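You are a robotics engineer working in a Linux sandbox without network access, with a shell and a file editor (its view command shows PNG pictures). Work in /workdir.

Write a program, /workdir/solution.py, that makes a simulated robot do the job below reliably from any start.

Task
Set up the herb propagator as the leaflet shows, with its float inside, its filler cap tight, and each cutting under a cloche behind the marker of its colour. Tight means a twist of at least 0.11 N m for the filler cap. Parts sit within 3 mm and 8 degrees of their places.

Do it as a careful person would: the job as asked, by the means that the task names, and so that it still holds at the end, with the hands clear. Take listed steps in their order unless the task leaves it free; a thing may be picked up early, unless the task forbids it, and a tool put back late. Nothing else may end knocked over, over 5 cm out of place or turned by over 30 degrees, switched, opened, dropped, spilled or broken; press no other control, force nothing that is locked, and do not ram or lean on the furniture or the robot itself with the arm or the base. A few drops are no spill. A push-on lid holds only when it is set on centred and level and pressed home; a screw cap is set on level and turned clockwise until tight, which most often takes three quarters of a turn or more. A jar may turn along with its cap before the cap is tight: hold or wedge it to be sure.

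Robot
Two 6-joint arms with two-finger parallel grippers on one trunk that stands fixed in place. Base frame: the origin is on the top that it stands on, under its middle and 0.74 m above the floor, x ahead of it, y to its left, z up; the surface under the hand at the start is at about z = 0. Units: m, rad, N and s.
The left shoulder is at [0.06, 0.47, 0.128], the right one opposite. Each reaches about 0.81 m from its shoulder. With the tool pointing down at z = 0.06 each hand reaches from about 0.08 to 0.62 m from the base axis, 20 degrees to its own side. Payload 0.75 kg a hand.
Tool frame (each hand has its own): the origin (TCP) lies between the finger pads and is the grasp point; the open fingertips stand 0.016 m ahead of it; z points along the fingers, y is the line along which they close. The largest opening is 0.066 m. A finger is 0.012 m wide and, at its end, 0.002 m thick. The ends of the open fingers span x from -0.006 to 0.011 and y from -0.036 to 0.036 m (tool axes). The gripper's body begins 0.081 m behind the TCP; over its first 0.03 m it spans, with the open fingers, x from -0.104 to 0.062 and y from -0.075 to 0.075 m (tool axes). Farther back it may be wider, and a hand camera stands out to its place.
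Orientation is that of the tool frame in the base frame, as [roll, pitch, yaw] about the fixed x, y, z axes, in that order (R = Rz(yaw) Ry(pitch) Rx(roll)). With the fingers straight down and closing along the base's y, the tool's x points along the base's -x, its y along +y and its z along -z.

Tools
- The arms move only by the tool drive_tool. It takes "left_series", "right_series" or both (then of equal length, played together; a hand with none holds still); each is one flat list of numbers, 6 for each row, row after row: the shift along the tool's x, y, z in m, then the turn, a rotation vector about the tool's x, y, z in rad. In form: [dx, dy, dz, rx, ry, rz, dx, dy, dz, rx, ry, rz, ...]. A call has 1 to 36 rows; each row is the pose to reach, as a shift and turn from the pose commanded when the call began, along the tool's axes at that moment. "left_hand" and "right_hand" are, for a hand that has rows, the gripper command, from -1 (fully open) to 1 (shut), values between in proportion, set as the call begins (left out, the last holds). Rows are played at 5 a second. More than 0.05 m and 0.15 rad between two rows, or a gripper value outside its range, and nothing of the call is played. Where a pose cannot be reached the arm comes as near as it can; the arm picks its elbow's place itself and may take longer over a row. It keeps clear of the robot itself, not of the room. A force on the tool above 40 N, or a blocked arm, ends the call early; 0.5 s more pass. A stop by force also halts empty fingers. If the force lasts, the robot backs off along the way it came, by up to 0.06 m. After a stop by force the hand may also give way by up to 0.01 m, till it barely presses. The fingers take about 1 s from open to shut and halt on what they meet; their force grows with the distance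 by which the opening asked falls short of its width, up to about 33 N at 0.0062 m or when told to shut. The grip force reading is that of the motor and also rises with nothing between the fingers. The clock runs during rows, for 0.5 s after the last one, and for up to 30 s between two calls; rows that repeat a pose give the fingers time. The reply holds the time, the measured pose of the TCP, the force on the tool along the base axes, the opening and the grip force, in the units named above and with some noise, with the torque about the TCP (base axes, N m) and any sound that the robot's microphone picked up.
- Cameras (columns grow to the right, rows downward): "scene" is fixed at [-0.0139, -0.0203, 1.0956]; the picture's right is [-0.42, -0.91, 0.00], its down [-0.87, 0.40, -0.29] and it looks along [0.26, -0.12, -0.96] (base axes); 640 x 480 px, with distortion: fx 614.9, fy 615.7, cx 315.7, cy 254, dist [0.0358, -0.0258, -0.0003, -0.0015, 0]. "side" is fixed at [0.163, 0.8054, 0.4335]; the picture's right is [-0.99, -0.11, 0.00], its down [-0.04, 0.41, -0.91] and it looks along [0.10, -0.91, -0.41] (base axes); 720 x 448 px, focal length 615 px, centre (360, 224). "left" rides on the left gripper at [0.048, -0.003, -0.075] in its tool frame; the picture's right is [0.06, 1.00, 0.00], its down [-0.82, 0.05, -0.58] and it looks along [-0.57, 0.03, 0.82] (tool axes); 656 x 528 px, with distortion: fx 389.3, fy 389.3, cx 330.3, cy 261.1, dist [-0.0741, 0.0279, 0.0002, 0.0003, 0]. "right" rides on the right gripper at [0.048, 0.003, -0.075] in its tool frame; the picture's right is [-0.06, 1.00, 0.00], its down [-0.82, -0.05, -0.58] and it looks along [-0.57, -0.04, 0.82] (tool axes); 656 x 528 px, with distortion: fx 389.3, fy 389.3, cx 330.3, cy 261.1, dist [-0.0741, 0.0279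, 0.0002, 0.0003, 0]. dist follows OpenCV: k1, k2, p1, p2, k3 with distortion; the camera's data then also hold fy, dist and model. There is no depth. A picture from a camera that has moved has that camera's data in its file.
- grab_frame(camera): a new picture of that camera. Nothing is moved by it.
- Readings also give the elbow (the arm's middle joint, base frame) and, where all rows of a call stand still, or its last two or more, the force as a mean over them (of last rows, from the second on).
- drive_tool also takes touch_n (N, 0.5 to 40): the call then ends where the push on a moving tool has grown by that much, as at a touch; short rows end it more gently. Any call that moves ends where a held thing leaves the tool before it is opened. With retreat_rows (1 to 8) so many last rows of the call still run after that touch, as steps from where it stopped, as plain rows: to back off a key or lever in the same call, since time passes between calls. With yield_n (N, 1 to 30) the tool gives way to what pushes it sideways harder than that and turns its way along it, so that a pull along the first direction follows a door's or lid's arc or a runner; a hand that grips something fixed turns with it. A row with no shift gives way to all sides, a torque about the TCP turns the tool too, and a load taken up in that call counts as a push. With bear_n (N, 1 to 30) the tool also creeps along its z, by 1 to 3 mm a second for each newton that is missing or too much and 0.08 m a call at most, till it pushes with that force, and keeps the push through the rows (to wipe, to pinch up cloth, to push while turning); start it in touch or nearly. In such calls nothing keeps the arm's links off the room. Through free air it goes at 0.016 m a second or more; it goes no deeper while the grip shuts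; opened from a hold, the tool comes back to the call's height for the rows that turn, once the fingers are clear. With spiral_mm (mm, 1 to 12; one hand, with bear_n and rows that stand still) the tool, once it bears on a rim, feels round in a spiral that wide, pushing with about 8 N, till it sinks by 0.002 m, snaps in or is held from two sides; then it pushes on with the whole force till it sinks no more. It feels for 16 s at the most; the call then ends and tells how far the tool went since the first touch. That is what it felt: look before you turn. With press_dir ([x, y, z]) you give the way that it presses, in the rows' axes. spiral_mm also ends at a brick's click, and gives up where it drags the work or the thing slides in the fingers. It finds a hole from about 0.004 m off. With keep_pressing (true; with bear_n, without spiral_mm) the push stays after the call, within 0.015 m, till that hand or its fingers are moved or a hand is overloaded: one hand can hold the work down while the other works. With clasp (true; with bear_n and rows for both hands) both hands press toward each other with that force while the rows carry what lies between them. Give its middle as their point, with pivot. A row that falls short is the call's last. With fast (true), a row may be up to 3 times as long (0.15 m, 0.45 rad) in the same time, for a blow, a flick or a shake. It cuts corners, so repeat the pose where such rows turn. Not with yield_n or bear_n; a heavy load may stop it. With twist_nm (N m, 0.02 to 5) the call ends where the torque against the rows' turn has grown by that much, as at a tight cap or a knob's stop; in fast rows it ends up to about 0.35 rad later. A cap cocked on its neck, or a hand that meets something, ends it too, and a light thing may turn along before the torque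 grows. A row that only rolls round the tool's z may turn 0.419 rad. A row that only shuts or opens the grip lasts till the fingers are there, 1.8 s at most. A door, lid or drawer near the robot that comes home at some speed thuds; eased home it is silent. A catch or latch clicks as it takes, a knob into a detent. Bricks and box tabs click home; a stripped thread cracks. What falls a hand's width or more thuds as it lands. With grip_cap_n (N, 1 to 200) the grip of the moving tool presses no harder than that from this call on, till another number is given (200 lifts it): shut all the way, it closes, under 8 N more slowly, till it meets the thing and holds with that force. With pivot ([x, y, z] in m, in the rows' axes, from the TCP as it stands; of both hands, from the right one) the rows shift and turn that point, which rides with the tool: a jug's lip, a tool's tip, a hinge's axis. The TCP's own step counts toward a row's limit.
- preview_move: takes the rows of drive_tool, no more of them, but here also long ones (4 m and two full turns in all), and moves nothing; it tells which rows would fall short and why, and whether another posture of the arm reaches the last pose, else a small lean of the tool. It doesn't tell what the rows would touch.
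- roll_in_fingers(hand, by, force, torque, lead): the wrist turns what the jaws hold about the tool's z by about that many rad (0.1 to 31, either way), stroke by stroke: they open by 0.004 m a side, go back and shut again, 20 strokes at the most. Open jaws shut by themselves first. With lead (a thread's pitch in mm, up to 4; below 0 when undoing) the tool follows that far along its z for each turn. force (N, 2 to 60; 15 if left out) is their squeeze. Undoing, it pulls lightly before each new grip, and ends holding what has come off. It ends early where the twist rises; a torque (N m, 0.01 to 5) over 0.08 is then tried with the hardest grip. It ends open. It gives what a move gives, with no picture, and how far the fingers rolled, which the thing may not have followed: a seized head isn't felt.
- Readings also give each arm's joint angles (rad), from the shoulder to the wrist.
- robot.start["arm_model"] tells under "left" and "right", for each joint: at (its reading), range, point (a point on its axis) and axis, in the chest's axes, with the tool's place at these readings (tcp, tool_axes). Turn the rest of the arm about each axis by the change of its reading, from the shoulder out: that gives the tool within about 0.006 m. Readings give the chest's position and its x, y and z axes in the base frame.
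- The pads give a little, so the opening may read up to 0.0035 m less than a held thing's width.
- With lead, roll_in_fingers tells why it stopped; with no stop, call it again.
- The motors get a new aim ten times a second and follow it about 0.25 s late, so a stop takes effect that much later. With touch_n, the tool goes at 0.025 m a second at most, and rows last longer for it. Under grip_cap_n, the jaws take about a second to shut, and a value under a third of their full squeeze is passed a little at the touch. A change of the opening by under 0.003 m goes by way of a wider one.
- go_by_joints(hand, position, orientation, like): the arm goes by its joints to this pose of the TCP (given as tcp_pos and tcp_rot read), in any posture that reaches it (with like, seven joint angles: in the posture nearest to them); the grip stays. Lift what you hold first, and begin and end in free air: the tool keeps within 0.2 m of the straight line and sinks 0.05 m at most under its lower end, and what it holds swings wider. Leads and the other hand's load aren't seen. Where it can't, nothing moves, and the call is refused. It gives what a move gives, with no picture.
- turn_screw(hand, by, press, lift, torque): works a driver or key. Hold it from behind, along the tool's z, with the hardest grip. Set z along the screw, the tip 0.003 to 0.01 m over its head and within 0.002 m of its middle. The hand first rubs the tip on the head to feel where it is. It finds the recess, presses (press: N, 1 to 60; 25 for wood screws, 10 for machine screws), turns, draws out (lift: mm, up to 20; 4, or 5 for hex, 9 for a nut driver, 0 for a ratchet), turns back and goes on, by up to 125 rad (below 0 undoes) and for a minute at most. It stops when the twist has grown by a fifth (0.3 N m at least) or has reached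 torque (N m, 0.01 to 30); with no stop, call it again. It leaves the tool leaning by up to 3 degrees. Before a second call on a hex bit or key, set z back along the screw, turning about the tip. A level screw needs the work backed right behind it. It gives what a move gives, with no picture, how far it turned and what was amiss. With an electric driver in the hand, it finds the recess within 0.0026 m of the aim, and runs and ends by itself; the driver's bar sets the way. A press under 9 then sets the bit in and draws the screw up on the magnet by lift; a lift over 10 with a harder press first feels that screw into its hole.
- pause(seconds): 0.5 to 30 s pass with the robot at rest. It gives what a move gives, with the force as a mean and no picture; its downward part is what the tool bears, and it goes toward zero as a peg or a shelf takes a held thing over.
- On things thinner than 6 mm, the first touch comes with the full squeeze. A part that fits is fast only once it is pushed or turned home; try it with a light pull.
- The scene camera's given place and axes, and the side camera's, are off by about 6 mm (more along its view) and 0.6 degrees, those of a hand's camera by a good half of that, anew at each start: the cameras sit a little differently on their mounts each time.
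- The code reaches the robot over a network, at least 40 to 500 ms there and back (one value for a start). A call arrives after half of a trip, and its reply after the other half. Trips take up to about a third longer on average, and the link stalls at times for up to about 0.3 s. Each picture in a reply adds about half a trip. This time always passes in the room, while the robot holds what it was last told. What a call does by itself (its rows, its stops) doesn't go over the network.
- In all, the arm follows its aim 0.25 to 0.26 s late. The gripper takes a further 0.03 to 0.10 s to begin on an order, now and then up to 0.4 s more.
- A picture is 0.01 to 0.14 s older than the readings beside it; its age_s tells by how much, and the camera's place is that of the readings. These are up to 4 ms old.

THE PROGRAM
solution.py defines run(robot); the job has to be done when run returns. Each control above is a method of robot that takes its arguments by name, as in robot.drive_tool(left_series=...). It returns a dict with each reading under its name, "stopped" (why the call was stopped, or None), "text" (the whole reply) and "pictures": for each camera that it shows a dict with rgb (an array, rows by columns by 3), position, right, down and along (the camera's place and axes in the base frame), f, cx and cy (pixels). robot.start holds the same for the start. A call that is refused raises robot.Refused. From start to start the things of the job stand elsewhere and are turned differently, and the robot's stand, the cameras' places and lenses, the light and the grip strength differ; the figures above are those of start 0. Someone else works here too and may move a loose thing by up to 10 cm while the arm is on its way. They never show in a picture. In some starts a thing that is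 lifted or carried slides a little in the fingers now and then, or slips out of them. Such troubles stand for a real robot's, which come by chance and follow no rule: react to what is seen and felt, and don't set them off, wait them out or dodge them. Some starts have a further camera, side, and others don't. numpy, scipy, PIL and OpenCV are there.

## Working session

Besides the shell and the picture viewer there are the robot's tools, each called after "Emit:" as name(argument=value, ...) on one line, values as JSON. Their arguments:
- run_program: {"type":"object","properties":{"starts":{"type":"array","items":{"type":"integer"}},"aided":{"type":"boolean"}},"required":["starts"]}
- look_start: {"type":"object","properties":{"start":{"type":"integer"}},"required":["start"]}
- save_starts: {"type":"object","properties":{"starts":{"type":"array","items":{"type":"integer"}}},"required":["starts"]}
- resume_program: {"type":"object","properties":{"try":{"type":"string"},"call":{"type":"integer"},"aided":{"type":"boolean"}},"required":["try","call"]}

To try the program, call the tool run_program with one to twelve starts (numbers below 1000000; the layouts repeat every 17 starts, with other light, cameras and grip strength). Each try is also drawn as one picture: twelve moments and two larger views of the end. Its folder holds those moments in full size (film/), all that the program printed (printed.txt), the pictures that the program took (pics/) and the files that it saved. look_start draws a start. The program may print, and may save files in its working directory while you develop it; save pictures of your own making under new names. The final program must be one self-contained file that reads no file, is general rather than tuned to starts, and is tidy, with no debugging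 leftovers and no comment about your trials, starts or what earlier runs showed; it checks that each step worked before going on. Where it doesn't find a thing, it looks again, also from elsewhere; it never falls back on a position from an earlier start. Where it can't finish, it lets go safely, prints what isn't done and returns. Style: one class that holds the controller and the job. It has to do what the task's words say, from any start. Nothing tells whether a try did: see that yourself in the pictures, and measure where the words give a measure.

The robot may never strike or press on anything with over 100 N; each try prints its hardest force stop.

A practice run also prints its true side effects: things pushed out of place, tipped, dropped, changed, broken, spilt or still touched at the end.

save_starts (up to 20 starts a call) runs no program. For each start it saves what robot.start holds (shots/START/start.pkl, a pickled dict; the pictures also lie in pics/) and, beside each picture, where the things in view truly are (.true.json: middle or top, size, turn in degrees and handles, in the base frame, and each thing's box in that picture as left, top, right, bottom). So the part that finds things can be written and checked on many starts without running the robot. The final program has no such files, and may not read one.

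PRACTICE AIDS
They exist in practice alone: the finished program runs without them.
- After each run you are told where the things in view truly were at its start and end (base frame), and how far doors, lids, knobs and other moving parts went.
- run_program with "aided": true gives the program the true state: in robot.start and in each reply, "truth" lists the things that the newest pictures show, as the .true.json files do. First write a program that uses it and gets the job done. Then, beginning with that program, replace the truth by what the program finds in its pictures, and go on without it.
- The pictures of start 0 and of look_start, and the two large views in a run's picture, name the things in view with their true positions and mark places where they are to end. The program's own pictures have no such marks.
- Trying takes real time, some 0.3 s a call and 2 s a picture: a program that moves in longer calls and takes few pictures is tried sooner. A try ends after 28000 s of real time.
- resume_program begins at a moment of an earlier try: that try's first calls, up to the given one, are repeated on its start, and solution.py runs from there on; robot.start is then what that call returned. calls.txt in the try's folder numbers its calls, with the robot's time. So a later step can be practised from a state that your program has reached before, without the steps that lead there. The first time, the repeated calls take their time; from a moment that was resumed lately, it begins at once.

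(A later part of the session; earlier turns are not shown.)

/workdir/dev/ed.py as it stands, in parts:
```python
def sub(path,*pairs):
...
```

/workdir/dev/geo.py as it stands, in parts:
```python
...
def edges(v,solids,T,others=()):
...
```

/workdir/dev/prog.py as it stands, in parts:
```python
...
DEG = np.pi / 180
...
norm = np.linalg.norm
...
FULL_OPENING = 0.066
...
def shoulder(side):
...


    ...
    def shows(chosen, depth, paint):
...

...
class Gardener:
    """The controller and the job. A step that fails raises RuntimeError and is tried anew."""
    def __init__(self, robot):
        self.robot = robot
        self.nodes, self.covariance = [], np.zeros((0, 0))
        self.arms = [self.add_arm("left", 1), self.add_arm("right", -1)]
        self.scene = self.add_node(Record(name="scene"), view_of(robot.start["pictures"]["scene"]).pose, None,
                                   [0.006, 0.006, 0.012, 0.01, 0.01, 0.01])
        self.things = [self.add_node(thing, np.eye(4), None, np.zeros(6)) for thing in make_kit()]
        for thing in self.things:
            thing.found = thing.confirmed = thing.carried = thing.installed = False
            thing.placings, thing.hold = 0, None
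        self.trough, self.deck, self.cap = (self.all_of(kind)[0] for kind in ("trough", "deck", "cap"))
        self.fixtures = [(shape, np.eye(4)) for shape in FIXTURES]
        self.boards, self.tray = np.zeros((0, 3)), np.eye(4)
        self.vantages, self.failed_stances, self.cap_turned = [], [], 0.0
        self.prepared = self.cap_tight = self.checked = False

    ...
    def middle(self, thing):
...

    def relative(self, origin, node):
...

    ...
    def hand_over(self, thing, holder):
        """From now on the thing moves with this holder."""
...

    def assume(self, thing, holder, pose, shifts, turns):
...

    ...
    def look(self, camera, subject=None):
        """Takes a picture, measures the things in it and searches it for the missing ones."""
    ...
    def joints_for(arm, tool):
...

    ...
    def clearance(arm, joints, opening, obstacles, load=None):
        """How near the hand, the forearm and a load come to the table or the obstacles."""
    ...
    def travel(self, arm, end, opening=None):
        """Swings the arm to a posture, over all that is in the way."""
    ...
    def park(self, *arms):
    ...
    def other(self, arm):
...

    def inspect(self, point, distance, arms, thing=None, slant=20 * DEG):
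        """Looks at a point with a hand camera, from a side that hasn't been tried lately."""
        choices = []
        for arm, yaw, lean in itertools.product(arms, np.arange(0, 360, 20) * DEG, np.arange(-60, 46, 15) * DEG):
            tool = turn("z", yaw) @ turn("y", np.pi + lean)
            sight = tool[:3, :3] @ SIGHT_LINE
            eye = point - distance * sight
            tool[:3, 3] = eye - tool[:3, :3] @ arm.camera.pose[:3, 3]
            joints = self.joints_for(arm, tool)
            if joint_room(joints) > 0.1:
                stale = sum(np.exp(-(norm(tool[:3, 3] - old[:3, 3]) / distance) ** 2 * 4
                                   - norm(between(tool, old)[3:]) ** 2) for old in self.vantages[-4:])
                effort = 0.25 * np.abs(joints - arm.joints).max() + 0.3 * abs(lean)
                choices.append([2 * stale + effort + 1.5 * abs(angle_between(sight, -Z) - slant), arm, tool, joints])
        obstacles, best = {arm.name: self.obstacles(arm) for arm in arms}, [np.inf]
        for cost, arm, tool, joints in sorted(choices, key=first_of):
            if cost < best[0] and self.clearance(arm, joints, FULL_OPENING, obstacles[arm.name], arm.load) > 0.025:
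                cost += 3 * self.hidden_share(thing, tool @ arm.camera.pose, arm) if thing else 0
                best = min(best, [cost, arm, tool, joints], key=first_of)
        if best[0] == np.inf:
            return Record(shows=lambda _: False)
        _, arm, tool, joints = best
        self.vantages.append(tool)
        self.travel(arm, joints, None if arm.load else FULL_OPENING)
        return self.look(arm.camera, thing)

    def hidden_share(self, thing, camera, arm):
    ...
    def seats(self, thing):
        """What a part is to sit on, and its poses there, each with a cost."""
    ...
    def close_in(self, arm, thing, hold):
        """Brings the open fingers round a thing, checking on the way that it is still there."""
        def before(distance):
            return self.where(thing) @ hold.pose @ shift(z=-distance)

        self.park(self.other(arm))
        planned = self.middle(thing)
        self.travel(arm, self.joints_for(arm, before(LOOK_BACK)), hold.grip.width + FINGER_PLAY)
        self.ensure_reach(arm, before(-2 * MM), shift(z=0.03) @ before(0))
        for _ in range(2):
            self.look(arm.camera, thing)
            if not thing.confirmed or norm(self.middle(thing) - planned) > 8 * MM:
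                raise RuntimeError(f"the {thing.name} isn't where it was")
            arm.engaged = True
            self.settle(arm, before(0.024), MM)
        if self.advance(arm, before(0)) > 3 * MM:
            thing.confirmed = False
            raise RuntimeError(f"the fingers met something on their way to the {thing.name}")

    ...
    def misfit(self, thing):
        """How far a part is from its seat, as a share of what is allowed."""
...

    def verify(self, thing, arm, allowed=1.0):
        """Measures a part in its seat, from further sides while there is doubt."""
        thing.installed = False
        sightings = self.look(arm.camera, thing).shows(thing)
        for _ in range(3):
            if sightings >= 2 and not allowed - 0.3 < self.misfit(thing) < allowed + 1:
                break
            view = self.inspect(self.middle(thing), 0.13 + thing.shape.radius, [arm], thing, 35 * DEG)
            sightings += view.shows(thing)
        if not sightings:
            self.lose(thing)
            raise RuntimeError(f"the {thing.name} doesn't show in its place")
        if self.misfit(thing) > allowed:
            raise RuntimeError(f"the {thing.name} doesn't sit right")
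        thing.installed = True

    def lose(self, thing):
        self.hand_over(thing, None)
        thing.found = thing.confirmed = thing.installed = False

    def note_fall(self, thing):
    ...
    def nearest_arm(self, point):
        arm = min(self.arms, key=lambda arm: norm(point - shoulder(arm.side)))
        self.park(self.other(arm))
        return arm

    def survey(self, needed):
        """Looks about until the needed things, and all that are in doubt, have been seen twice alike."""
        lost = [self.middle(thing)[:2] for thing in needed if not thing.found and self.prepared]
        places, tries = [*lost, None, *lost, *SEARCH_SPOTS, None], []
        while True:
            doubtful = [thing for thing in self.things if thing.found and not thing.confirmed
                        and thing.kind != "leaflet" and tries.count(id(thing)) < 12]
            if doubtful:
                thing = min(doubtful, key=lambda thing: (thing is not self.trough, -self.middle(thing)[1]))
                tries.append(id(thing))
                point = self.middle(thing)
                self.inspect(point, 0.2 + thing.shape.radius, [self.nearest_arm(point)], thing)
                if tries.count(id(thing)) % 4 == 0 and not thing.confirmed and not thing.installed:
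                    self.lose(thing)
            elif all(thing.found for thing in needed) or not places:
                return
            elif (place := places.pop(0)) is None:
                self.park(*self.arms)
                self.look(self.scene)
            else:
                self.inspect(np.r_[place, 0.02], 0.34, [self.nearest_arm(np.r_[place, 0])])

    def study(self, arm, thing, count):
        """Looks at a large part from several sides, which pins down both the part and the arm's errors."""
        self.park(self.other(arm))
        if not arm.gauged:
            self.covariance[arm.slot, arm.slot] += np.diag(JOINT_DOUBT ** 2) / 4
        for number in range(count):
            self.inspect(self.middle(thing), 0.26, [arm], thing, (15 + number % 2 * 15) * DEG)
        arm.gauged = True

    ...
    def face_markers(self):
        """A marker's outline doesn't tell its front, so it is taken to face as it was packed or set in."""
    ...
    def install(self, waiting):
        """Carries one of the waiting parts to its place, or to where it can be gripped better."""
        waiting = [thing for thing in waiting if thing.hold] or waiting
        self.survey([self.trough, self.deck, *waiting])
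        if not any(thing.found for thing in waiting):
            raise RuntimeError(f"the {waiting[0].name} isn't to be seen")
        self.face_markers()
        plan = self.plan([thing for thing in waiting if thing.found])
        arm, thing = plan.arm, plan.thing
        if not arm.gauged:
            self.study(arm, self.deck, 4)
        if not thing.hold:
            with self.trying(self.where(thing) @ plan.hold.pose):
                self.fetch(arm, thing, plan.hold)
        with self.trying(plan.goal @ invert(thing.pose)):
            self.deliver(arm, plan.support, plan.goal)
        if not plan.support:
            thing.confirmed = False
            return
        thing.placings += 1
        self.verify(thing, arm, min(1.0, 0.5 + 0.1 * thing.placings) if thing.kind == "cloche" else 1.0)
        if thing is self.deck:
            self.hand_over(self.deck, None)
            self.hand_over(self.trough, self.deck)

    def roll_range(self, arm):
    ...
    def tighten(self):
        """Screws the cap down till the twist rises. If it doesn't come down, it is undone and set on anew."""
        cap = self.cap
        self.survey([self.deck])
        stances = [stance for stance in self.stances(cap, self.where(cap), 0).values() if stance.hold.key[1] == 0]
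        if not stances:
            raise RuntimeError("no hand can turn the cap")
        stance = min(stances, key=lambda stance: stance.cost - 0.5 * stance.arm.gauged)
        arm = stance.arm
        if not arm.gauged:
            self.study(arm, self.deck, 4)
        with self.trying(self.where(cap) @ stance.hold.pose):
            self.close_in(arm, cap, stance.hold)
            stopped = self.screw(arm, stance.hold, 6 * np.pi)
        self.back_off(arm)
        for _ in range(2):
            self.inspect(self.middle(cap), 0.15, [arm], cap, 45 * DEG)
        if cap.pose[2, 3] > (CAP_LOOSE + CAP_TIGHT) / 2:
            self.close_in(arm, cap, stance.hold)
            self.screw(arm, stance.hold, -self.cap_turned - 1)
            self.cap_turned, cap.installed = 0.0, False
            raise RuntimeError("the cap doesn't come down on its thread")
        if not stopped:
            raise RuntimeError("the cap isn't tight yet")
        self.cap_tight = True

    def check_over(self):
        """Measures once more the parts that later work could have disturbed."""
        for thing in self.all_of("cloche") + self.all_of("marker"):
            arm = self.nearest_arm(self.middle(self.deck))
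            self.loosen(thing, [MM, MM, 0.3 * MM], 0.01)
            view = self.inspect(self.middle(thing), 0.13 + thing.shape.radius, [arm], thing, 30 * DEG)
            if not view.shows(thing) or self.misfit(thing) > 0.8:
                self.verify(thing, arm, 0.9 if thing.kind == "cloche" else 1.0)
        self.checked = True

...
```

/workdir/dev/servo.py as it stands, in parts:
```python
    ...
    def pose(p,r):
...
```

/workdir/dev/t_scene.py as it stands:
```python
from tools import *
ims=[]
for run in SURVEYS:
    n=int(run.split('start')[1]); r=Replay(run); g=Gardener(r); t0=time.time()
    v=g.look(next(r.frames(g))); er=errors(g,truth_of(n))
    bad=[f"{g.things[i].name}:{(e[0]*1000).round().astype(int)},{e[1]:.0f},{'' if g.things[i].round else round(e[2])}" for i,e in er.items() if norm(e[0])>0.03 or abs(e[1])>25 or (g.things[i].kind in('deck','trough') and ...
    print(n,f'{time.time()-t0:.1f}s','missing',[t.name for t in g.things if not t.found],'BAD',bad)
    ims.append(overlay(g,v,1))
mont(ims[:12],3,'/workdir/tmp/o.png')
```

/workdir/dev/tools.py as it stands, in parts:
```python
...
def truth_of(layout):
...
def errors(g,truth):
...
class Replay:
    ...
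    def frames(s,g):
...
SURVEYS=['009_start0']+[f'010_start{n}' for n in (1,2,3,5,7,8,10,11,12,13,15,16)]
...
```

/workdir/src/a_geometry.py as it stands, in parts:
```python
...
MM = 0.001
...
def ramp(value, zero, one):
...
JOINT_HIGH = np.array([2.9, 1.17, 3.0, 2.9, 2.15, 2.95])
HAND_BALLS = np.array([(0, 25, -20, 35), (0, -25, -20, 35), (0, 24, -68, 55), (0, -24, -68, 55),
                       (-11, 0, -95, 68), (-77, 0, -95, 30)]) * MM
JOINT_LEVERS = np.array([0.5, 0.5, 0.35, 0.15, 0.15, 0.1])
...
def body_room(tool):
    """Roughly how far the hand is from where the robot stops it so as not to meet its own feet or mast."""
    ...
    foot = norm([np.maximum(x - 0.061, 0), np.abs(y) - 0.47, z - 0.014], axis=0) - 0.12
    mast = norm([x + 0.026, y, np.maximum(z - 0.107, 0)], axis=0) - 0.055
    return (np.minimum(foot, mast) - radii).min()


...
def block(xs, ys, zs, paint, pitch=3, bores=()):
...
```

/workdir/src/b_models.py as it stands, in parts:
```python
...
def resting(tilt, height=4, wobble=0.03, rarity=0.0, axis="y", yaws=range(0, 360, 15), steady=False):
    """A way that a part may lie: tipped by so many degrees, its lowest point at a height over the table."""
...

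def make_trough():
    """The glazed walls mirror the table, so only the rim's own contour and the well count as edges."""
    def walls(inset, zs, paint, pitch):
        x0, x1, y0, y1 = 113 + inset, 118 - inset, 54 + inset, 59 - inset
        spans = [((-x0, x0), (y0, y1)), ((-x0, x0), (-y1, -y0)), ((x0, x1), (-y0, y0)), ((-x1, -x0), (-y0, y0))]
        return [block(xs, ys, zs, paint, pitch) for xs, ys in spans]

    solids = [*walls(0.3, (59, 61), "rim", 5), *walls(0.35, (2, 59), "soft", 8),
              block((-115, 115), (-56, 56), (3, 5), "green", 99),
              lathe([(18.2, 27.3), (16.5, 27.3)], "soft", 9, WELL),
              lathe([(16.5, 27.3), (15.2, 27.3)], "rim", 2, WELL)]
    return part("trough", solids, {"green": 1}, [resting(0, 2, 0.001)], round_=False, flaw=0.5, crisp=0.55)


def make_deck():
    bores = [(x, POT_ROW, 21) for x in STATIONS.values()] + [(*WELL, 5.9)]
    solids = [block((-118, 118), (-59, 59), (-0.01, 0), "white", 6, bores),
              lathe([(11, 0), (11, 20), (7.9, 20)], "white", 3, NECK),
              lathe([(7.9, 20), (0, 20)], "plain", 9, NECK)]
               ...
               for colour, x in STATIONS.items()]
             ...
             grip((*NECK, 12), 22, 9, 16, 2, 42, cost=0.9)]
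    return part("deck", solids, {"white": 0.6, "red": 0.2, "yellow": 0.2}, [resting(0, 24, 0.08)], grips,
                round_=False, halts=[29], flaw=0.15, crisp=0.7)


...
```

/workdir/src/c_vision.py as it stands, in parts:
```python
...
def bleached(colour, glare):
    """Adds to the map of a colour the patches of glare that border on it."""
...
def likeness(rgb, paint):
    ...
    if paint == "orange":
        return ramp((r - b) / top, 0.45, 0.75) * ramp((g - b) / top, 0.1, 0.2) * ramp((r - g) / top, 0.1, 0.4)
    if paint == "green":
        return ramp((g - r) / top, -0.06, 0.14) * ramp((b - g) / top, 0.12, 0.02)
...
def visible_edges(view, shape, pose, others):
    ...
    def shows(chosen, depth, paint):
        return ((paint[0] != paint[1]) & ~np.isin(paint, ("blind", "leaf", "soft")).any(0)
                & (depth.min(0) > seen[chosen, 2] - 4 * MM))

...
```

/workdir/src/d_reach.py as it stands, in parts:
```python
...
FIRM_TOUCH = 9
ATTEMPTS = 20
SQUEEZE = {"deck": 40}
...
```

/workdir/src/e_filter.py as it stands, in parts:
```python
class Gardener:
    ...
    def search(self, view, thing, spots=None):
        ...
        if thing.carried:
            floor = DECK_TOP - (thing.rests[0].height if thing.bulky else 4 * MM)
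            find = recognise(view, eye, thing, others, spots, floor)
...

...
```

```bash
cd /workdir/dev && python - <<'EOF'
from ed import sub
sub('a_geometry.py',
'''HAND_BALLS = np.array([(0, 25, -20, 35), (0, -25, -20, 35), (0, 24, -68, 55), (0, -24, -68, 55),
                       (-11, 0, -95, 68), (-77, 0, -95, 30)]) * MM''',
'''HAND_BALLS = np.array([(15, 31, 6, 9), (15, -31, 6, 9), (-2, 18, -55, 53), (-2, -18, -55, 53), (18, 0, 21, 5),
                       (-8, 0, -107, 67), (-81, 0, -80, 19), (-6, 0, -176, 57)]) * MM''',
'np.maximum(z - 0.107, 0)], axis=0) - 0.055','np.maximum(z - 0.119, 0)], axis=0) - 0.045')
sub('d_reach.py','ATTEMPTS = 20','ATTEMPTS = 30')
sub('c_vision.py',
'''        return ramp((r - b) / top, 0.45, 0.75) * ramp((g - b) / top, 0.1, 0.2) * ramp((r - g) / top, 0.1, 0.4)
''','''        orange = ramp((r - b) / top, 0.45, 0.75) * ramp((g - b) / top, 0.1, 0.2) * ramp((r - g) / top, 0.1, 0.4)
        return bleached(orange, ramp(r / max(r.max(), 220), 0.92, 0.97) * ramp((r - b) / top, 0.12, 0.22))
''',
'("blind", "leaf", "soft")','("blind", "leaf", "soft", "flank")')
sub('b_models.py',
'''def make_trough():
    """The glazed walls mirror the table, so only the rim's own contour and the well count as edges."""
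    def walls(inset, zs, paint, pitch):
        x0, x1, y0, y1 = 113 + inset, 118 - inset, 54 + inset, 59 - inset
        spans = [((-x0, x0), (y0, y1)), ((-x0, x0), (-y1, -y0)), ((x0, x1), (-y0, y0)), ((-x1, -x0), (-y0, y0))]
        return [block(xs, ys, zs, paint, pitch) for xs, ys in spans]

''','''def walls(inset, zs, paint, pitch):
    """A band along the outline that the trough and the deck share."""
    x0, x1, y0, y1 = 113 + inset, 118 - inset, 54 + inset, 59 - inset
    spans = [((-x0, x0), (y0, y1)), ((-x0, x0), (-y1, -y0)), ((x0, x1), (-y0, y0)), ((-x1, -x0), (-y0, y0))]
    return [block(xs, ys, zs, paint, pitch) for xs, ys in spans]


def make_trough():
    """The glazed walls mirror the table, so only the rim's own contour and the well count as edges."""
''',
'''def make_deck():
''','''def make_deck():
    """Its flanks are bright or dark as the light falls, so their edges don't count."""
''',
'''"white", 6, bores),
''','''"white", 6, bores), *walls(0, (-6, -0.02), "flank", 20),
''',
'resting(0, 24, 0.08)','resting(0, 18, 0.08)')
sub('e_filter.py','thing.rests[0].height if thing.bulky','thing.rests[0].pose[2, 3] if thing.bulky')
sub('/workdir/dev/tools.py','*.0065','*.0035')
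EOF
../build.sh && time python t_deck.py 026
```

```text
026_start103 n29 share 0.23 0.94 0.96 exp 0.30 0.98 surprise 1 2 3
026_start104 n41 share 0.71 0.93 0.97 exp 0.30 0.96 surprise 0 3 8
026_start106 n63 share 0.39 0.86 0.93 exp 0.26 0.96 surprise 1 3 7
026_start108 n29 share 0.61 0.85 0.90 exp 0.36 0.83 surprise 0 2 3
026_start111 n37 share 0.26 0.92 0.96 exp 0.25 1.00 surprise 1 4 7
026_start113 n42 share 0.82 0.91 0.95 exp 0.29 1.00 surprise 1 3 10
026_start116 n39 share 0.52 0.91 0.93 exp 0.29 0.91 surprise 1 3 6
026_start118 n34 share 0.77 0.92 0.97 exp 0.27 0.86 surprise 1 3 7
real	0m27.281s
user	0m44.170s
sys	0m2.120s
```

```bash
cd /workdir/dev && time python t_scene.py 2>&1 | cut -c1-170
```

```text
0 15.9s missing [] BAD []
1 11.3s missing [] BAD []
2 10.2s missing [] BAD []
3 6.4s missing ['blue marker'] BAD []
5 10.8s missing [] BAD ['blue cutting:[ 25 -14 -26],101,']
7 11.5s missing ['trough', 'yellow cutting', 'blue marker'] BAD []
8 10.2s missing [] BAD ['trough:[-4  1  0],0,180']
10 10.2s missing ['blue marker'] BAD []
11 10.2s missing [] BAD []
12 10.8s missing [] BAD []
13 11.2s missing [] BAD ['blue cutting:[  7  -1 -26],101,', 'cloche:[  9   9 -18],90,']
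15 8.9s missing [] BAD []
16 9.0s missing [] BAD []
real	2m19.780s
user	2m41.387s
sys	0m3.857s
```

```bash
cd /workdir/dev && python - <<'EOF'
from ed import sub
sub('f_motion.py',
'''    def inspect(self, point, distance, arms, thing=None, slant=20 * DEG):
        """Looks at a point with a hand camera, from a side that hasn't been tried lately."""
        choices = []
        for arm, yaw, lean in itertools.product(arms, np.arange(0, 360, 20) * DEG, np.arange(-60, 46, 15) * DEG):
''','''    def vantage(self, arm, point, distance, thing, slant):
        """A pose of the tool whose camera sees a point from a side that hasn't been tried lately, or None."""
        choices = []
        for yaw, lean in itertools.product(np.arange(0, 360, 20) * DEG, np.arange(-60, 46, 15) * DEG):
''',
'''- slant), arm, tool, joints])
        obstacles, best = {arm.name: self.obstacles(arm) for arm in arms}, [np.inf]
        for cost, arm, tool, joints in sorted(choices, key=first_of):
            if cost < best[0] and self.clearance(arm, joints, FULL_OPENING, obstacles[arm.name], arm.load) > 0.025:
                cost += 3 * self.hidden_share(thing, tool @ arm.camera.pose, arm) if thing else 0
                best = min(best, [cost, arm, tool, joints], key=first_of)
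        if best[0] == np.inf:
            return Record(shows=lambda _: False)
        _, arm, tool, joints = best
        self.vantages.append(tool)
        self.travel(arm, joints, None if arm.load else FULL_OPENING)
        return self.look(arm.camera, thing)
''','''- slant), tool, joints))
        obstacles, best = self.obstacles(arm), (np.inf, None)
        for cost, tool, joints in sorted(choices, key=first_of):
            if cost < best[0] and self.clearance(arm, joints, FULL_OPENING, obstacles, arm.load) > 0.025:
                cost += 3 * self.hidden_share(thing, tool @ arm.camera.pose, arm) if thing else 0
                best = min(best, (cost, tool), key=first_of)
        return best[1]

    def inspect(self, point, distance, chosen, thing=None, slant=20 * DEG):
        """Looks at a point with the chosen arm's camera or, where that can't get there, with the other one."""
        for arm, stretch in itertools.product((chosen, self.other(chosen)), (1, 1.4)):
            self.park(self.other(arm))
            tool = self.vantage(arm, point, stretch * distance, thing, slant)
            if tool is not None:
                self.vantages.append(tool)
                self.travel(arm, self.joints_for(arm, tool), None if arm.load else FULL_OPENING)
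                return self.look(arm.camera, thing)
        return Record(shows=lambda _: False)
''',
'choices.append([2 * stale','choices.append((2 * stale')
sub('e_filter.py',
'thing.found = thing.confirmed = thing.carried = thing.installed = False',
'thing.found = thing.confirmed = thing.carried = thing.judged = thing.installed = False')
sub('h_job.py',
'''    def verify(self, thing, arm, allowed=1.0):
        """Measures a part in its seat, from further sides while there is doubt."""
        thing.installed = False
        sightings = self.look(arm.camera, thing).shows(thing)
        for _ in range(3):
            if sightings >= 2 and not allowed - 0.3 < self.misfit(thing) < allowed + 1:
                break
            view = self.inspect(self.middle(thing), 0.13 + thing.shape.radius, [arm], thing, 35 * DEG)
            sightings += view.shows(thing)
        if not sightings:
            self.lose(thing)
            raise RuntimeError(f"the {thing.name} doesn't show in its place")
        if self.misfit(thing) > allowed:
            raise RuntimeError(f"the {thing.name} doesn't sit right")
        thing.installed = True

    def lose(self, thing):
        self.hand_over(thing, None)
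        thing.found = thing.confirmed = thing.installed = False
''','''    def verify(self, thing, arm, spare=0.0):
        """Measures a part in its seat, from further sides while there is doubt.

        Nothing centres a cloche, so it has to leave a share of what is allowed to `spare`.
        """
        allowed = 1 - spare if thing.kind == "cloche" else 1
        thing.installed, thing.judged = False, True
        self.hand_over(thing, self.seats(thing)[0])
        sightings = self.look(arm.camera, thing).shows(thing)
        for _ in range(3):
            if sightings >= 2 and not allowed - 0.3 < self.misfit(thing) < allowed + 1:
                break
            sightings += self.inspect(self.middle(thing), 0.13 + thing.shape.radius, arm, thing, 35 * DEG).shows(thing)
        if not sightings:
            self.account_for(thing)
        elif self.misfit(thing) > allowed:
            raise RuntimeError(f"the {thing.name} doesn't sit right")
        thing.installed = True
        if thing is self.deck:
            self.hand_over(self.deck, None)
            self.hand_over(self.trough, self.deck)

    def account_for(self, thing):
        """Searches all over for a part that doesn't show in its seat; if it is nowhere else, it is in there."""
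        support = self.seats(thing)[0]
        pose = self.relative(support, thing)[0]
        self.lose(thing)
        self.survey([thing])
        if thing.found:
            raise RuntimeError(f"the {thing.name} isn't where it was put")
        print(f"The {thing.name} was put in its place, but the pictures don't confirm it.")
        self.assume(thing, support, pose, MM, 0.01)
        thing.found = thing.confirmed = True

    def lose(self, thing):
        self.hand_over(thing, None)
        thing.found = thing.confirmed = thing.judged = thing.installed = False
''',
'''        arm = min(self.arms, key=lambda arm: norm(point - shoulder(arm.side)))
        self.park(self.other(arm))
        return arm
''','''        return min(self.arms, key=lambda arm: norm(point - shoulder(arm.side)))
''',
'[self.nearest_arm(point)], thing)','self.nearest_arm(point), thing)',
'[self.nearest_arm(np.r_[place, 0])])','self.nearest_arm(np.r_[place, 0]))',
'''        self.park(self.other(arm))
        if not arm.gauged:
            self.covariance''','''        if not arm.gauged:
            self.covariance''',
'0.26, [arm], thing','0.26, arm, thing',
'0.15, [arm], cap','0.15, arm, cap',
'''        self.face_markers()
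        plan =''','''        self.face_markers()
        for thing in waiting:
            if thing.found and not thing.hold and not thing.judged and self.misfit(thing) < 2:
                self.verify(thing, self.nearest_arm(self.middle(thing)), SPARE)
                return
        plan =''',
'''        if not plan.support:
            thing.confirmed = False
            return
        thing.placings += 1
        self.verify(thing, arm, min(1.0, 0.5 + 0.1 * thing.placings) if thing.kind == "cloche" else 1.0)
        if thing is self.deck:
            self.hand_over(self.deck, None)
            self.hand_over(self.trough, self.deck)
''','''        if plan.support:
            thing.placings += 1
            self.verify(thing, arm, SPARE * max(5 - thing.placings, 0))
        else:
            thing.confirmed = False
''',
'''0.13 + thing.shape.radius, [arm], thing, 30 * DEG)''','''0.13 + thing.shape.radius, arm, thing, 30 * DEG)''',
'''self.verify(thing, arm, 0.9 if thing.kind == "cloche" else 1.0)''','''self.verify(thing, arm, SPARE)''')
sub('d_reach.py','ATTEMPTS = 30\n','ATTEMPTS = 30\nSPARE = 0.1\n')
EOF
../build.sh && python lint.py; grep -n "nearest_arm\|inspect(" prog.py; PROG=026_start103 python - <<'EOF'
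from tools import *
for run in SURVEYS:
    n=int(run.split('start')[1])
    if n not in(7,8,13): continue
    r=Replay(run); g=Gardener(r); t0=time.time()
    v=g.look(next(r.frames(g))); er=errors(g,truth_of(n))
    bad=[f"{g.things[i].name}:{(e[0]*1000).round().astype(int)},{e[1]:.0f},{'' if g.things[i].round else round(e[2])}" for i,e in er.items() if norm(e[0])>0.03 or abs(e[1])>25 or (g.things[i].kind in('deck','trough') and abs(e[2])>5)]
    print(n,f'{time.time()-t0:.1f}s','missing',[t.name for t in g.things if not t.found],'BAD',bad)
EOF
```

```text
unused function run
unused function __init__
1287:    def inspect(self, point, distance, chosen, thing=None, slant=20 * DEG):
1558:            sightings += self.inspect(self.middle(thing), 0.13 + thing.shape.radius, arm, thing, 35 * DEG).shows(thing)
1606:    def nearest_arm(self, point):
1620:                self.inspect(point, 0.2 + thing.shape.radius, self.nearest_arm(point), thing)
1629:                self.inspect(np.r_[place, 0.02], 0.34, self.nearest_arm(np.r_[place, 0]))
1636:            self.inspect(self.middle(thing), 0.26, arm, thing, (15 + number % 2 * 15) * DEG)
1659:        arm = self.nearest_arm(self.middle(self.deck))
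1683:                self.verify(thing, self.nearest_arm(self.middle(thing)), SPARE)
1755:            self.inspect(self.middle(cap), 0.15, arm, cap, 45 * DEG)
1768:            arm = self.nearest_arm(self.middle(self.deck))
1770:            view = self.inspect(self.middle(thing), 0.13 + thing.shape.radius, arm, thing, 30 * DEG)
7 8.0s missing ['trough', 'blue marker'] BAD []
8 7.9s missing [] BAD ['trough:[-4  1  0],0,180']
13 7.8s missing [] BAD []
```

Emit:
run_program(starts=[108,106,113,120,121,122,124,126], aided=true)

```text
start 108: the program ran to its end; ended at 1204 s after 969 calls; force stops 0; side effects: none; picture: runs/027_start108/film.png
truly, at the start (base frame, m): stoneware trough middle [0.261, 0.05, 0.031], turned 112.0 degrees; level float middle [0.221, 0.418, 0.048], turned -89.0 degrees; pot deck middle [0.398, 0.335, 0.034], turned -89.0 degrees; net pot middle [0.2, -0.439, 0.024], turned 113.0 degrees; basil cutting middle [0.335, -0.32, 0.047], turned -90.0 degrees; basil marker middle [0.245, -0.24, 0.034], turned -90.0 degrees; cloche middle [0.253, 0.345, 0.051], turned -89.0 degrees; net pot middle [0.549, -0.253, 0.024], turned -29.0 degrees; sage cutting middle [0.335, -0.16, 0.047], turned -90.0 degrees; sage marker middle [0.245, -0.315, 0.034], turned -90.0 degrees; cloche middle [0.214, 0.252, 0.051], turned -89.0 degrees; net pot middle [0.42, -0.231, 0.032], turned -150.0 degrees; oregano cutting middle [0.335, -0.24, 0.047], turned -90.0 degrees; oregano marker middle [0.245, -0.165, 0.034], turned -90.0 degrees; cloche middle [0.302, 0.259, 0.051], turned -89.0 degrees; filler cap middle [0.281, 0.418, 0.016], turned -89.0 degrees
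truly, at the end (base frame, m): stoneware trough middle [0.261, 0.05, 0.031], turned 112.0 degrees; level float middle [0.274, 0.095, 0.046], turned -123.0 degrees; pot deck middle [0.261, 0.049, 0.072], turned 112.0 degrees; net pot middle [0.214, 0.111, 0.056], turned -67.0 degrees; basil cutting middle [0.271, -0.028, 0.091], turned -71.0 degrees; basil marker middle [0.328, -0.004, 0.094], turned 112.0 degrees; cloche middle [0.271, -0.029, 0.111], turned -120.0 degrees; net pot middle [0.243, 0.042, 0.056], turned -72.0 degrees; sage cutting middle [0.243, 0.041, 0.091], turned -144.0 degrees; sage marker middle [0.298, 0.065, 0.094], turned 112.0 degrees; cloche middle [0.214, 0.111, 0.111], turned -97.0 degrees; net pot middle [0.271, -0.028, 0.056], turned -126.0 degrees; oregano cutting middle [0.214, 0.111, 0.091], turned 145.0 degrees; oregano marker middle [0.245, -0.165, 0.034], turned -90.0 degrees; cloche middle [0.243, 0.042, 0.111], turned -114.0 degrees; filler cap middle [0.306, 0.028, 0.085], turned -13.0 degrees
Not done: put the yellow marker in, check it all o
GRADE red marker 2.4/4, yellow marker 305.5/0
time 1204 calls 969 cpu 258

start 106: the program ran to its end; ended at 1161 s after 861 calls; force stops 0; side effects: none; picture: runs/027_start106/film.png
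truly, at the start (base frame, m): stoneware trough middle [0.257, -0.007, 0.031], turned 176.0 degrees; level float middle [0.176, 0.367, 0.048], turned -90.0 degrees; pot deck middle [0.352, 0.283, 0.034], turned -90.0 degrees; net pot middle [0.412, -0.28, 0.032], turned 119.0 degrees; basil cutting middle [0.285, -0.37, 0.047], turned -90.0 degrees; basil marker middle [0.195, -0.29, 0.034], turned -90.0 degrees; cloche middle [0.206, 0.294, 0.051], turned -90.0 degrees; net pot middle [0.058, -0.303, 0.024], turned 90.0 degrees; sage cutting middle [0.285, -0.21, 0.047], turned -90.0 degrees; sage marker middle [0.195, -0.365, 0.034], turned -90.0 degrees; cloche middle [0.167, 0.202, 0.051], turned -90.0 degrees; net pot middle [0.32, -0.136, 0.024], turned 100.0 degrees; oregano cutting middle [0.3, -0.299, 0.047], turned 14.0 degrees; oregano marker middle [0.195, -0.215, 0.034], turned -90.0 degrees; cloche middle [0.255, 0.207, 0.051], turned -90.0 degrees; filler cap middle [0.236, 0.367, 0.016], turned -90.0 degrees
truly, at the end (base frame, m): stoneware trough middle [0.258, -0.008, 0.031], turned 176.0 degrees; level float middle [0.223, 0.025, 0.046], turned -115.0 degrees; pot deck middle [0.258, -0.009, 0.072], turned 176.0 degrees; net pot middle [0.257, -0.027, 0.056], turned 134.0 degrees; basil cutting middle [0.331, -0.033, 0.091], turned -72.0 degrees; basil marker middle [0.336, 0.026, 0.094], turned 175.0 degrees; cloche middle [0.257, -0.028, 0.111], turned -116.0 degrees; net pot middle [0.332, -0.033, 0.056], turned 98.0 degrees; sage cutting middle [0.257, -0.028, 0.091], turned -104.0 degrees; sage marker middle [0.26, 0.031, 0.094], turned 176.0 degrees; cloche middle [0.332, -0.033, 0.111], turned -80.0 degrees; net pot middle [0.182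, -0.022, 0.056], turned 77.0 degrees; oregano cutting middle [0.181, -0.022, 0.091], turned -14.0 degrees; oregano marker middle [0.186, 0.037, 0.094], turned 176.0 degrees; cloche middle [0.183, -0.021, 0.111], turned -117.0 degrees; filler cap middle [0.298, 0.022, 0.085], turned -15.0 degrees
The propagator is set up.
GRADE cloche 2.1/0
time 1161 calls 861 cpu 230

start 113: the program crashed; ended at 357 s after 215 calls; force stops 0; side effects: none; picture: runs/027_start113/film.png
truly, at the start (base frame, m): stoneware trough middle [0.32, 0.04, 0.031], turned -84.0 degrees; level float middle [0.173, 0.414, 0.048], turned -86.0 degrees; pot deck middle [0.353, 0.339, 0.034], turned -86.0 degrees; net pot middle [0.093, -0.244, 0.021], turned 96.0 degrees; basil cutting middle [0.285, -0.32, 0.047], turned -90.0 degrees; basil marker middle [0.195, -0.24, 0.034], turned -90.0 degrees; cloche middle [0.189, 0.337, 0.051], turned 8.0 degrees; net pot middle [0.145, -0.036, 0.024], turned 139.0 degrees; sage cutting middle [0.285, -0.16, 0.047], turned -90.0 degrees; sage marker middle [0.195, -0.315, 0.034], turned -90.0 degrees; cloche middle [0.173, 0.248, 0.051], turned -86.0 degrees; net pot middle [0.277, -0.429, 0.021], turned -34.0 degrees; oregano cutting middle [0.285, -0.24, 0.047], turned -90.0 degrees; oregano marker middle [0.195, -0.165, 0.034], turned -90.0 degrees; cloche middle [0.261, 0.259, 0.051], turned -86.0 degrees; filler cap middle [0.233, 0.417, 0.016], turned -86.0 degrees
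truly, at the end (base frame, m): stoneware trough middle [0.32, 0.04, 0.031], turned -84.0 degrees; level float middle [0.402, 0.558, 0.014], turned 66.0 degrees; pot deck middle [0.353, 0.339, 0.034], turned -86.0 degrees; net pot middle [0.093, -0.244, 0.021], turned 96.0 degrees; basil cutting middle [0.285, -0.32, 0.047], turned -90.0 degrees; basil marker middle [0.195, -0.24, 0.034], turned -90.0 degrees; cloche middle [0.189, 0.337, 0.051], turned 8.0 degrees; net pot middle [0.145, -0.036, 0.024], turned 139.0 degrees; sage cutting middle [0.285, -0.16, 0.047], turned -90.0 degrees; sage marker middle [0.195, -0.315, 0.034], turned -90.0 degrees; cloche middle [0.173, 0.248, 0.051], turned -86.0 degrees; net pot middle [0.277, -0.429, 0.021], turned -34.0 degrees; oregano cutting middle [0.285, -0.24, 0.047], turned -90.0 degrees; oregano marker middle [0.195, -0.165, 0.034], turned -90.0 degrees; cloche middle [0.261, 0.259, 0.051], turned -86.0 degrees; filler cap middle [0.233, 0.418, 0.016], turned -86.0 degrees
Traceback (most recent call last):
  File "solution.py", line 4, in run
    trial(robot)
    ~~~~~^^^^^^^
  File "/workdir/dev/trial.py", line 94, in trial
    g=Traced(robot); g.work()
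                     ~~~~~~^^
  File "/workdir/dev/prog.py", line 1805, in work
    steps[0][1]()
    ~~~~~~~~~~~^^
  File "/workdir/dev/prog.py", line 1691, in install
    self.fetch(arm, thing, plan.hold)
    ~~~~~~~~~~^^^^^^^^^^^^^^^^^^^^^^^
  File "/workdir/dev/prog.py", line 1463, in fetch
    self.close_in(arm, thing, hold)
    ~~~~~~~~~~~~~^^^^^^^^^^^^^^^^^^
  File "/workdir/dev/prog.py", line 1453, in close_in
    self.look(arm.camera, thing)
    ~~~~~~~~~^^^^^^^^^^^^^^^^^^^
  File "/workdir/dev/trial.py", line 31, in look
    v=super().look(camera,subject); s.views=getattr(s,'views',0)+1
  File "/workdir/dev/prog.py", line 1000, in look
    self.confirm(view, thing)
    ~~~~~~~~~~~~^^^^^^^^^^^^^
  File "/workdir/dev/prog.py", line 1104, in confirm
    find = self.search(view, thing, [spots_of(middle)])
  File "/workdir/dev/prog.py", line 1090, in search
    find = recognise(view, eye, thing, others, spots, floor)
  File "/workdir/dev/prog.py", line 777, in recognise
    matches = match_silhouettes(view, thing, [place @ pose for pose in poses], free, 0.6 * thing.shape.radius)
  File "/workdir/dev/prog.py", line 713, in match_silhouettes
    window = cv2.dilate(np.float32(drawn != ""), np.ones((13, 13)))
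cv2.error: OpenCV(4.12.0) /io/opencv/modules/imgproc/src/morph.dispatch.cpp:1037: error: (-215:Assertion failed) !src.empty() in function 'dilate'

start 120: the program ran to its end; ended at 1041 s after 792 calls; force stops 0; side effects: none; picture: runs/027_start120/film.png
truly, at the start (base frame, m): stoneware trough middle [0.205, -0.01, 0.031], turned 10.0 degrees; level float middle [0.162, 0.342, 0.048], turned -86.0 degrees; pot deck middle [0.342, 0.268, 0.034], turned -86.0 degrees; net pot middle [0.511, -0.354, 0.024], turned -77.0 degrees; basil cutting middle [0.263, -0.347, 0.047], turned -96.0 degrees; basil marker middle [0.182, -0.258, 0.034], turned -96.0 degrees; cloche middle [0.197, 0.271, 0.051], turned -86.0 degrees; net pot middle [0.224, -0.467, 0.024], turned -137.0 degrees; sage cutting middle [0.28, -0.188, 0.047], turned -96.0 degrees; sage marker middle [0.174, -0.333, 0.034], turned -96.0 degrees; cloche middle [0.163, 0.176, 0.051], turned -86.0 degrees; net pot middle [0.418, -0.479, 0.024], turned -137.0 degrees; oregano cutting middle [0.271, -0.267, 0.047], turned -96.0 degrees; oregano marker middle [0.19, -0.184, 0.034], turned -96.0 degrees; cloche middle [0.25, 0.187, 0.051], turned -86.0 degrees; filler cap middle [0.222, 0.346, 0.016], turned -86.0 degrees
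truly, at the end (base frame, m): stoneware trough middle [0.205, -0.01, 0.031], turned 10.0 degrees; level float middle [0.247, -0.033, 0.046], turned -98.0 degrees; pot deck middle [0.205, -0.01, 0.072], turned 10.0 degrees; net pot middle [0.276, 0.021, 0.056], turned -129.0 degrees; basil cutting middle [0.128, -0.004, 0.091], turned -62.0 degrees; basil marker middle [0.138, -0.062, 0.094], turned 10.0 degrees; cloche middle [0.127, -0.005, 0.111], turned -158.0 degrees; net pot middle [0.201, 0.008, 0.056], turned -86.0 degrees; sage cutting middle [0.202, 0.008, 0.091], turned -96.0 degrees; sage marker middle [0.212, -0.049, 0.094], turned 10.0 degrees; cloche middle [0.276, 0.022, 0.111], turned -67.0 degrees; net pot middle [0.128, -0.004, 0.056], turned -35.0 degrees; oregano cutting middle [0.276, 0.021, 0.091], turned 27.0 degrees; oregano marker middle [0.286, -0.035, 0.094], turned 10.0 degrees; cloche middle [0.202, 0.009, 0.111], turned -106.0 degrees; filler cap middle [0.174, -0.05, 0.085], turned -26.0 degrees
The propagator is set up.
GRADE all within 2 mm
time 1041 calls 792 cpu 182

start 121: the program ran to its end; ended at 1292 s after 773 calls; force stops 0; side effects: none; picture: runs/027_start121/film.png
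truly, at the start (base frame, m): stoneware trough middle [0.293, 0.148, 0.031], turned -10.0 degrees; level float middle [0.235, 0.466, 0.048], turned -90.0 degrees; pot deck middle [0.43, 0.469, 0.029], turned 91.0 degrees; net pot middle [0.1, -0.154, 0.024], turned 139.0 degrees; basil cutting middle [0.327, -0.254, 0.047], turned -92.0 degrees; basil marker middle [0.24, -0.171, 0.034], turned -92.0 degrees; cloche middle [0.265, 0.394, 0.051], turned -90.0 degrees; net pot middle [0.549, -0.243, 0.024], turned 22.0 degrees; sage cutting middle [0.332, -0.095, 0.047], turned -92.0 degrees; sage marker middle [0.237, -0.246, 0.034], turned -92.0 degrees; cloche middle [0.226, 0.301, 0.051], turned -90.0 degrees; net pot middle [0.144, -0.05, 0.021], turned -132.0 degrees; oregano cutting middle [0.31, -0.18, 0.047], turned -68.0 degrees; oregano marker middle [0.242, -0.096, 0.034], turned -92.0 degrees; cloche middle [0.314, 0.307, 0.051], turned -90.0 degrees; filler cap middle [0.295, 0.467, 0.016], turned -90.0 degrees
truly, at the end (base frame, m): stoneware trough middle [0.294, 0.147, 0.031], turned -10.0 degrees; level float middle [0.326, 0.111, 0.046], turned -151.0 degrees; pot deck middle [0.294, 0.147, 0.072], turned -9.0 degrees; net pot middle [0.223, 0.177, 0.056], turned 165.0 degrees; basil cutting middle [0.223, 0.177, 0.091], turned -149.0 degrees; basil marker middle [0.213, 0.119, 0.094], turned -9.0 degrees; cloche middle [0.221, 0.178, 0.111], turned -135.0 degrees; net pot middle [0.297, 0.167, 0.056], turned 93.0 degrees; sage cutting middle [0.298, 0.167, 0.091], turned 31.0 degrees; sage marker middle [0.288, 0.108, 0.094], turned -9.0 degrees; cloche middle [0.298, 0.166, 0.111], turned -87.0 degrees; net pot middle [0.372, 0.154,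 0.056], turned -96.0 degrees; oregano cutting middle [0.372, 0.154, 0.091], turned -121.0 degrees; oregano marker middle [0.362, 0.094, 0.094], turned -11.0 degrees; cloche middle [0.371, 0.153, 0.111], turned -106.0 degrees; filler cap middle [0.252, 0.119, 0.085], turned -18.0 degrees
The propagator is set up.
GRADE all within 2 mm
time 1291 calls 773 cpu 113

start 122: the program ran to its end; ended at 1244 s after 879 calls; force stops 0; side effects: none; picture: runs/027_start122/film.png
truly, at the start (base frame, m): stoneware trough middle [0.332, -0.052, 0.031], turned -93.0 degrees; level float middle [0.222, 0.317, 0.048], turned -90.0 degrees; pot deck middle [0.4, 0.353, 0.027], turned -77.0 degrees; net pot middle [0.529, -0.396, 0.024], turned -123.0 degrees; basil cutting middle [0.308, -0.415, 0.047], turned -90.0 degrees; basil marker middle [0.218, -0.335, 0.034], turned -90.0 degrees; cloche middle [0.252, 0.244, 0.051], turned -90.0 degrees; net pot middle [0.192, -0.112, 0.024], turned 124.0 degrees; sage cutting middle [0.308, -0.255, 0.047], turned -90.0 degrees; sage marker middle [0.218, -0.41, 0.034], turned -90.0 degrees; cloche middle [0.212, 0.152, 0.051], turned -90.0 degrees; net pot middle [0.427, -0.527, 0.021], turned -5.0 degrees; oregano cutting middle [0.308, -0.335, 0.047], turned -90.0 degrees; oregano marker middle [0.218, -0.26, 0.034], turned -90.0 degrees; cloche middle [0.3, 0.158, 0.051], turned -90.0 degrees; filler cap middle [0.282, 0.317, 0.016], turned -90.0 degrees
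truly, at the end (base frame, m): stoneware trough middle [0.332, -0.051, 0.031], turned -93.0 degrees; level float middle [0.3, -0.088, 0.046], turned -117.0 degrees; pot deck middle [0.331, -0.052, 0.072], turned -93.0 degrees; net pot middle [0.349, -0.053, 0.056], turned 3.0 degrees; basil cutting middle [0.353, 0.021, 0.091], turned -24.0 degrees; basil marker middle [0.294, 0.024, 0.094], turned -92.0 degrees; cloche middle [0.352, 0.022, 0.111], turned -103.0 degrees; net pot middle [0.353, 0.021, 0.056], turned 86.0 degrees; sage cutting middle [0.349, -0.054, 0.091], turned -79.0 degrees; sage marker middle [0.291, -0.05, 0.094], turned -93.0 degrees; cloche middle [0.35, -0.054, 0.111], turned -115.0 degrees; net pot middle [0.346, -0.128, 0.056], turned -170.0 degrees; oregano cutting middle [0.347, -0.128, 0.091], turned -87.0 degrees; oregano marker middle [0.289, -0.125, 0.094], turned -93.0 degrees; cloche middle [0.347, -0.127, 0.111], turned -55.0 degrees; filler cap middle [0.298, -0.013, 0.085], turned -7.0 degrees
The propagator is set up.
GRADE yellow marker 1.9/6
time 1244 calls 879 cpu 184

start 124: the program ran to its end; ended at 1990 s after 1432 calls; force stops 0; side effects: none; picture: runs/027_start124/film.png
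truly, at the start (base frame, m): stoneware trough middle [0.199, 0.042, 0.031], turned 47.0 degrees; level float middle [0.229, 0.407, 0.048], turned -89.0 degrees; pot deck middle [0.406, 0.326, 0.034], turned -89.0 degrees; net pot middle [0.534, -0.386, 0.021], turned -135.0 degrees; basil cutting middle [0.335, -0.32, 0.047], turned -90.0 degrees; basil marker middle [0.245, -0.24, 0.034], turned -90.0 degrees; cloche middle [0.276, 0.332, 0.051], turned -108.0 degrees; net pot middle [0.114, -0.189, 0.024], turned 43.0 degrees; sage cutting middle [0.335, -0.16, 0.047], turned -90.0 degrees; sage marker middle [0.245, -0.315, 0.034], turned -90.0 degrees; cloche middle [0.222, 0.242, 0.051], turned -89.0 degrees; net pot middle [0.527, -0.282, 0.021], turned 50.0 degrees; oregano cutting middle [0.266, -0.257, 0.026], turned -43.0 degrees; oregano marker middle [0.245, -0.165, 0.034], turned -90.0 degrees; cloche middle [0.31, 0.249, 0.051], turned -89.0 degrees; filler cap middle [0.289, 0.408, 0.016], turned -89.0 degrees
truly, at the end (base frame, m): stoneware trough middle [0.2, 0.041, 0.031], turned 47.0 degrees; level float middle [0.247, 0.048, 0.046], turned -133.0 degrees; pot deck middle [0.2, 0.04, 0.072], turned 47.0 degrees; net pot middle [0.236, 0.11, 0.056], turned -132.0 degrees; basil cutting middle [0.134, -0.002, 0.091], turned -41.0 degrees; basil marker middle [0.178, -0.043, 0.094], turned 47.0 degrees; cloche middle [0.184, 0.055, 0.111], turned -172.0 degrees; net pot middle [0.134, -0.001, 0.056], turned 97.0 degrees; sage cutting middle [0.186, 0.054, 0.091], turned -59.0 degrees; sage marker middle [0.229, 0.013, 0.094], turned 47.0 degrees; cloche middle [0.135, -0.002, 0.111], turned -122.0 degrees; net pot middle [0.185, 0.054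, 0.056], turned 140.0 degrees; oregano cutting middle [0.237, 0.111, 0.091], turned -65.0 degrees; oregano marker middle [0.28, 0.069, 0.094], turned 47.0 degrees; cloche middle [0.237, 0.109, 0.111], turned 142.0 degrees; filler cap middle [0.199, -0.01, 0.085], turned -69.0 degrees
The propagator is set up.
GRADE cloche 2.9/0, pot 2.5/0, yellow cutting 3.2/0
time 1990 calls 1432 cpu 261

start 126: the program ran to its end; ended at 975 s after 769 calls; force stops 0; side effects: none; picture: runs/027_start126/film.png
truly, at the start (base frame, m): stoneware trough middle [0.23, -0.011, 0.031], turned 80.0 degrees; level float middle [0.231, 0.358, 0.048], turned -91.0 degrees; pot deck middle [0.444, 0.363, 0.027], turned -1.0 degrees; net pot middle [0.44, -0.483, 0.021], turned -179.0 degrees; basil cutting middle [0.335, -0.37, 0.047], turned -90.0 degrees; basil marker middle [0.245, -0.29, 0.034], turned -90.0 degrees; cloche middle [0.261, 0.285, 0.051], turned -91.0 degrees; net pot middle [0.495, -0.303, 0.024], turned -16.0 degrees; sage cutting middle [0.335, -0.21, 0.047], turned -90.0 degrees; sage marker middle [0.245, -0.365, 0.034], turned -90.0 degrees; cloche middle [0.22, 0.193, 0.051], turned -91.0 degrees; net pot middle [0.403, -0.103, 0.024], turned 105.0 degrees; oregano cutting middle [0.335, -0.29, 0.047], turned -90.0 degrees; oregano marker middle [0.245, -0.215, 0.034], turned -90.0 degrees; cloche middle [0.308, 0.197, 0.051], turned -91.0 degrees; filler cap middle [0.291, 0.358, 0.016], turned -91.0 degrees
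truly, at the end (base frame, m): stoneware trough middle [0.23, -0.01, 0.031], turned 80.0 degrees; level float middle [0.266, 0.022, 0.046], turned -122.0 degrees; pot deck middle [0.231, -0.011, 0.072], turned 80.0 degrees; net pot middle [0.224, 0.067, 0.056], turned -131.0 degrees; basil cutting middle [0.2, -0.082, 0.091], turned -36.0 degrees; basil marker middle [0.256, -0.091, 0.094], turned 80.0 degrees; cloche middle [0.224, 0.068, 0.111], turned -112.0 degrees; net pot middle [0.212, -0.009, 0.056], turned -161.0 degrees; sage cutting middle [0.211, -0.008, 0.091], turned -79.0 degrees; sage marker middle [0.27, -0.017, 0.094], turned 80.0 degrees; cloche middle [0.211, -0.008, 0.111], turned -104.0 degrees; net pot middle [0.2, -0.081, 0.056], turned 90.0 degrees; oregano cutting middle [0.224, 0.067, 0.091], turned -38.0 degrees; oregano marker middle [0.281, 0.057, 0.094], turned 80.0 degrees; cloche middle [0.2, -0.08, 0.111], turned -118.0 degrees; filler cap middle [0.258, -0.053, 0.085], turned -18.0 degrees
The propagator is set up.
GRADE red marker 1.6/6, cloche 2.3/0, yellow marker 2.6/6
time 974 calls 769 cpu 134
```

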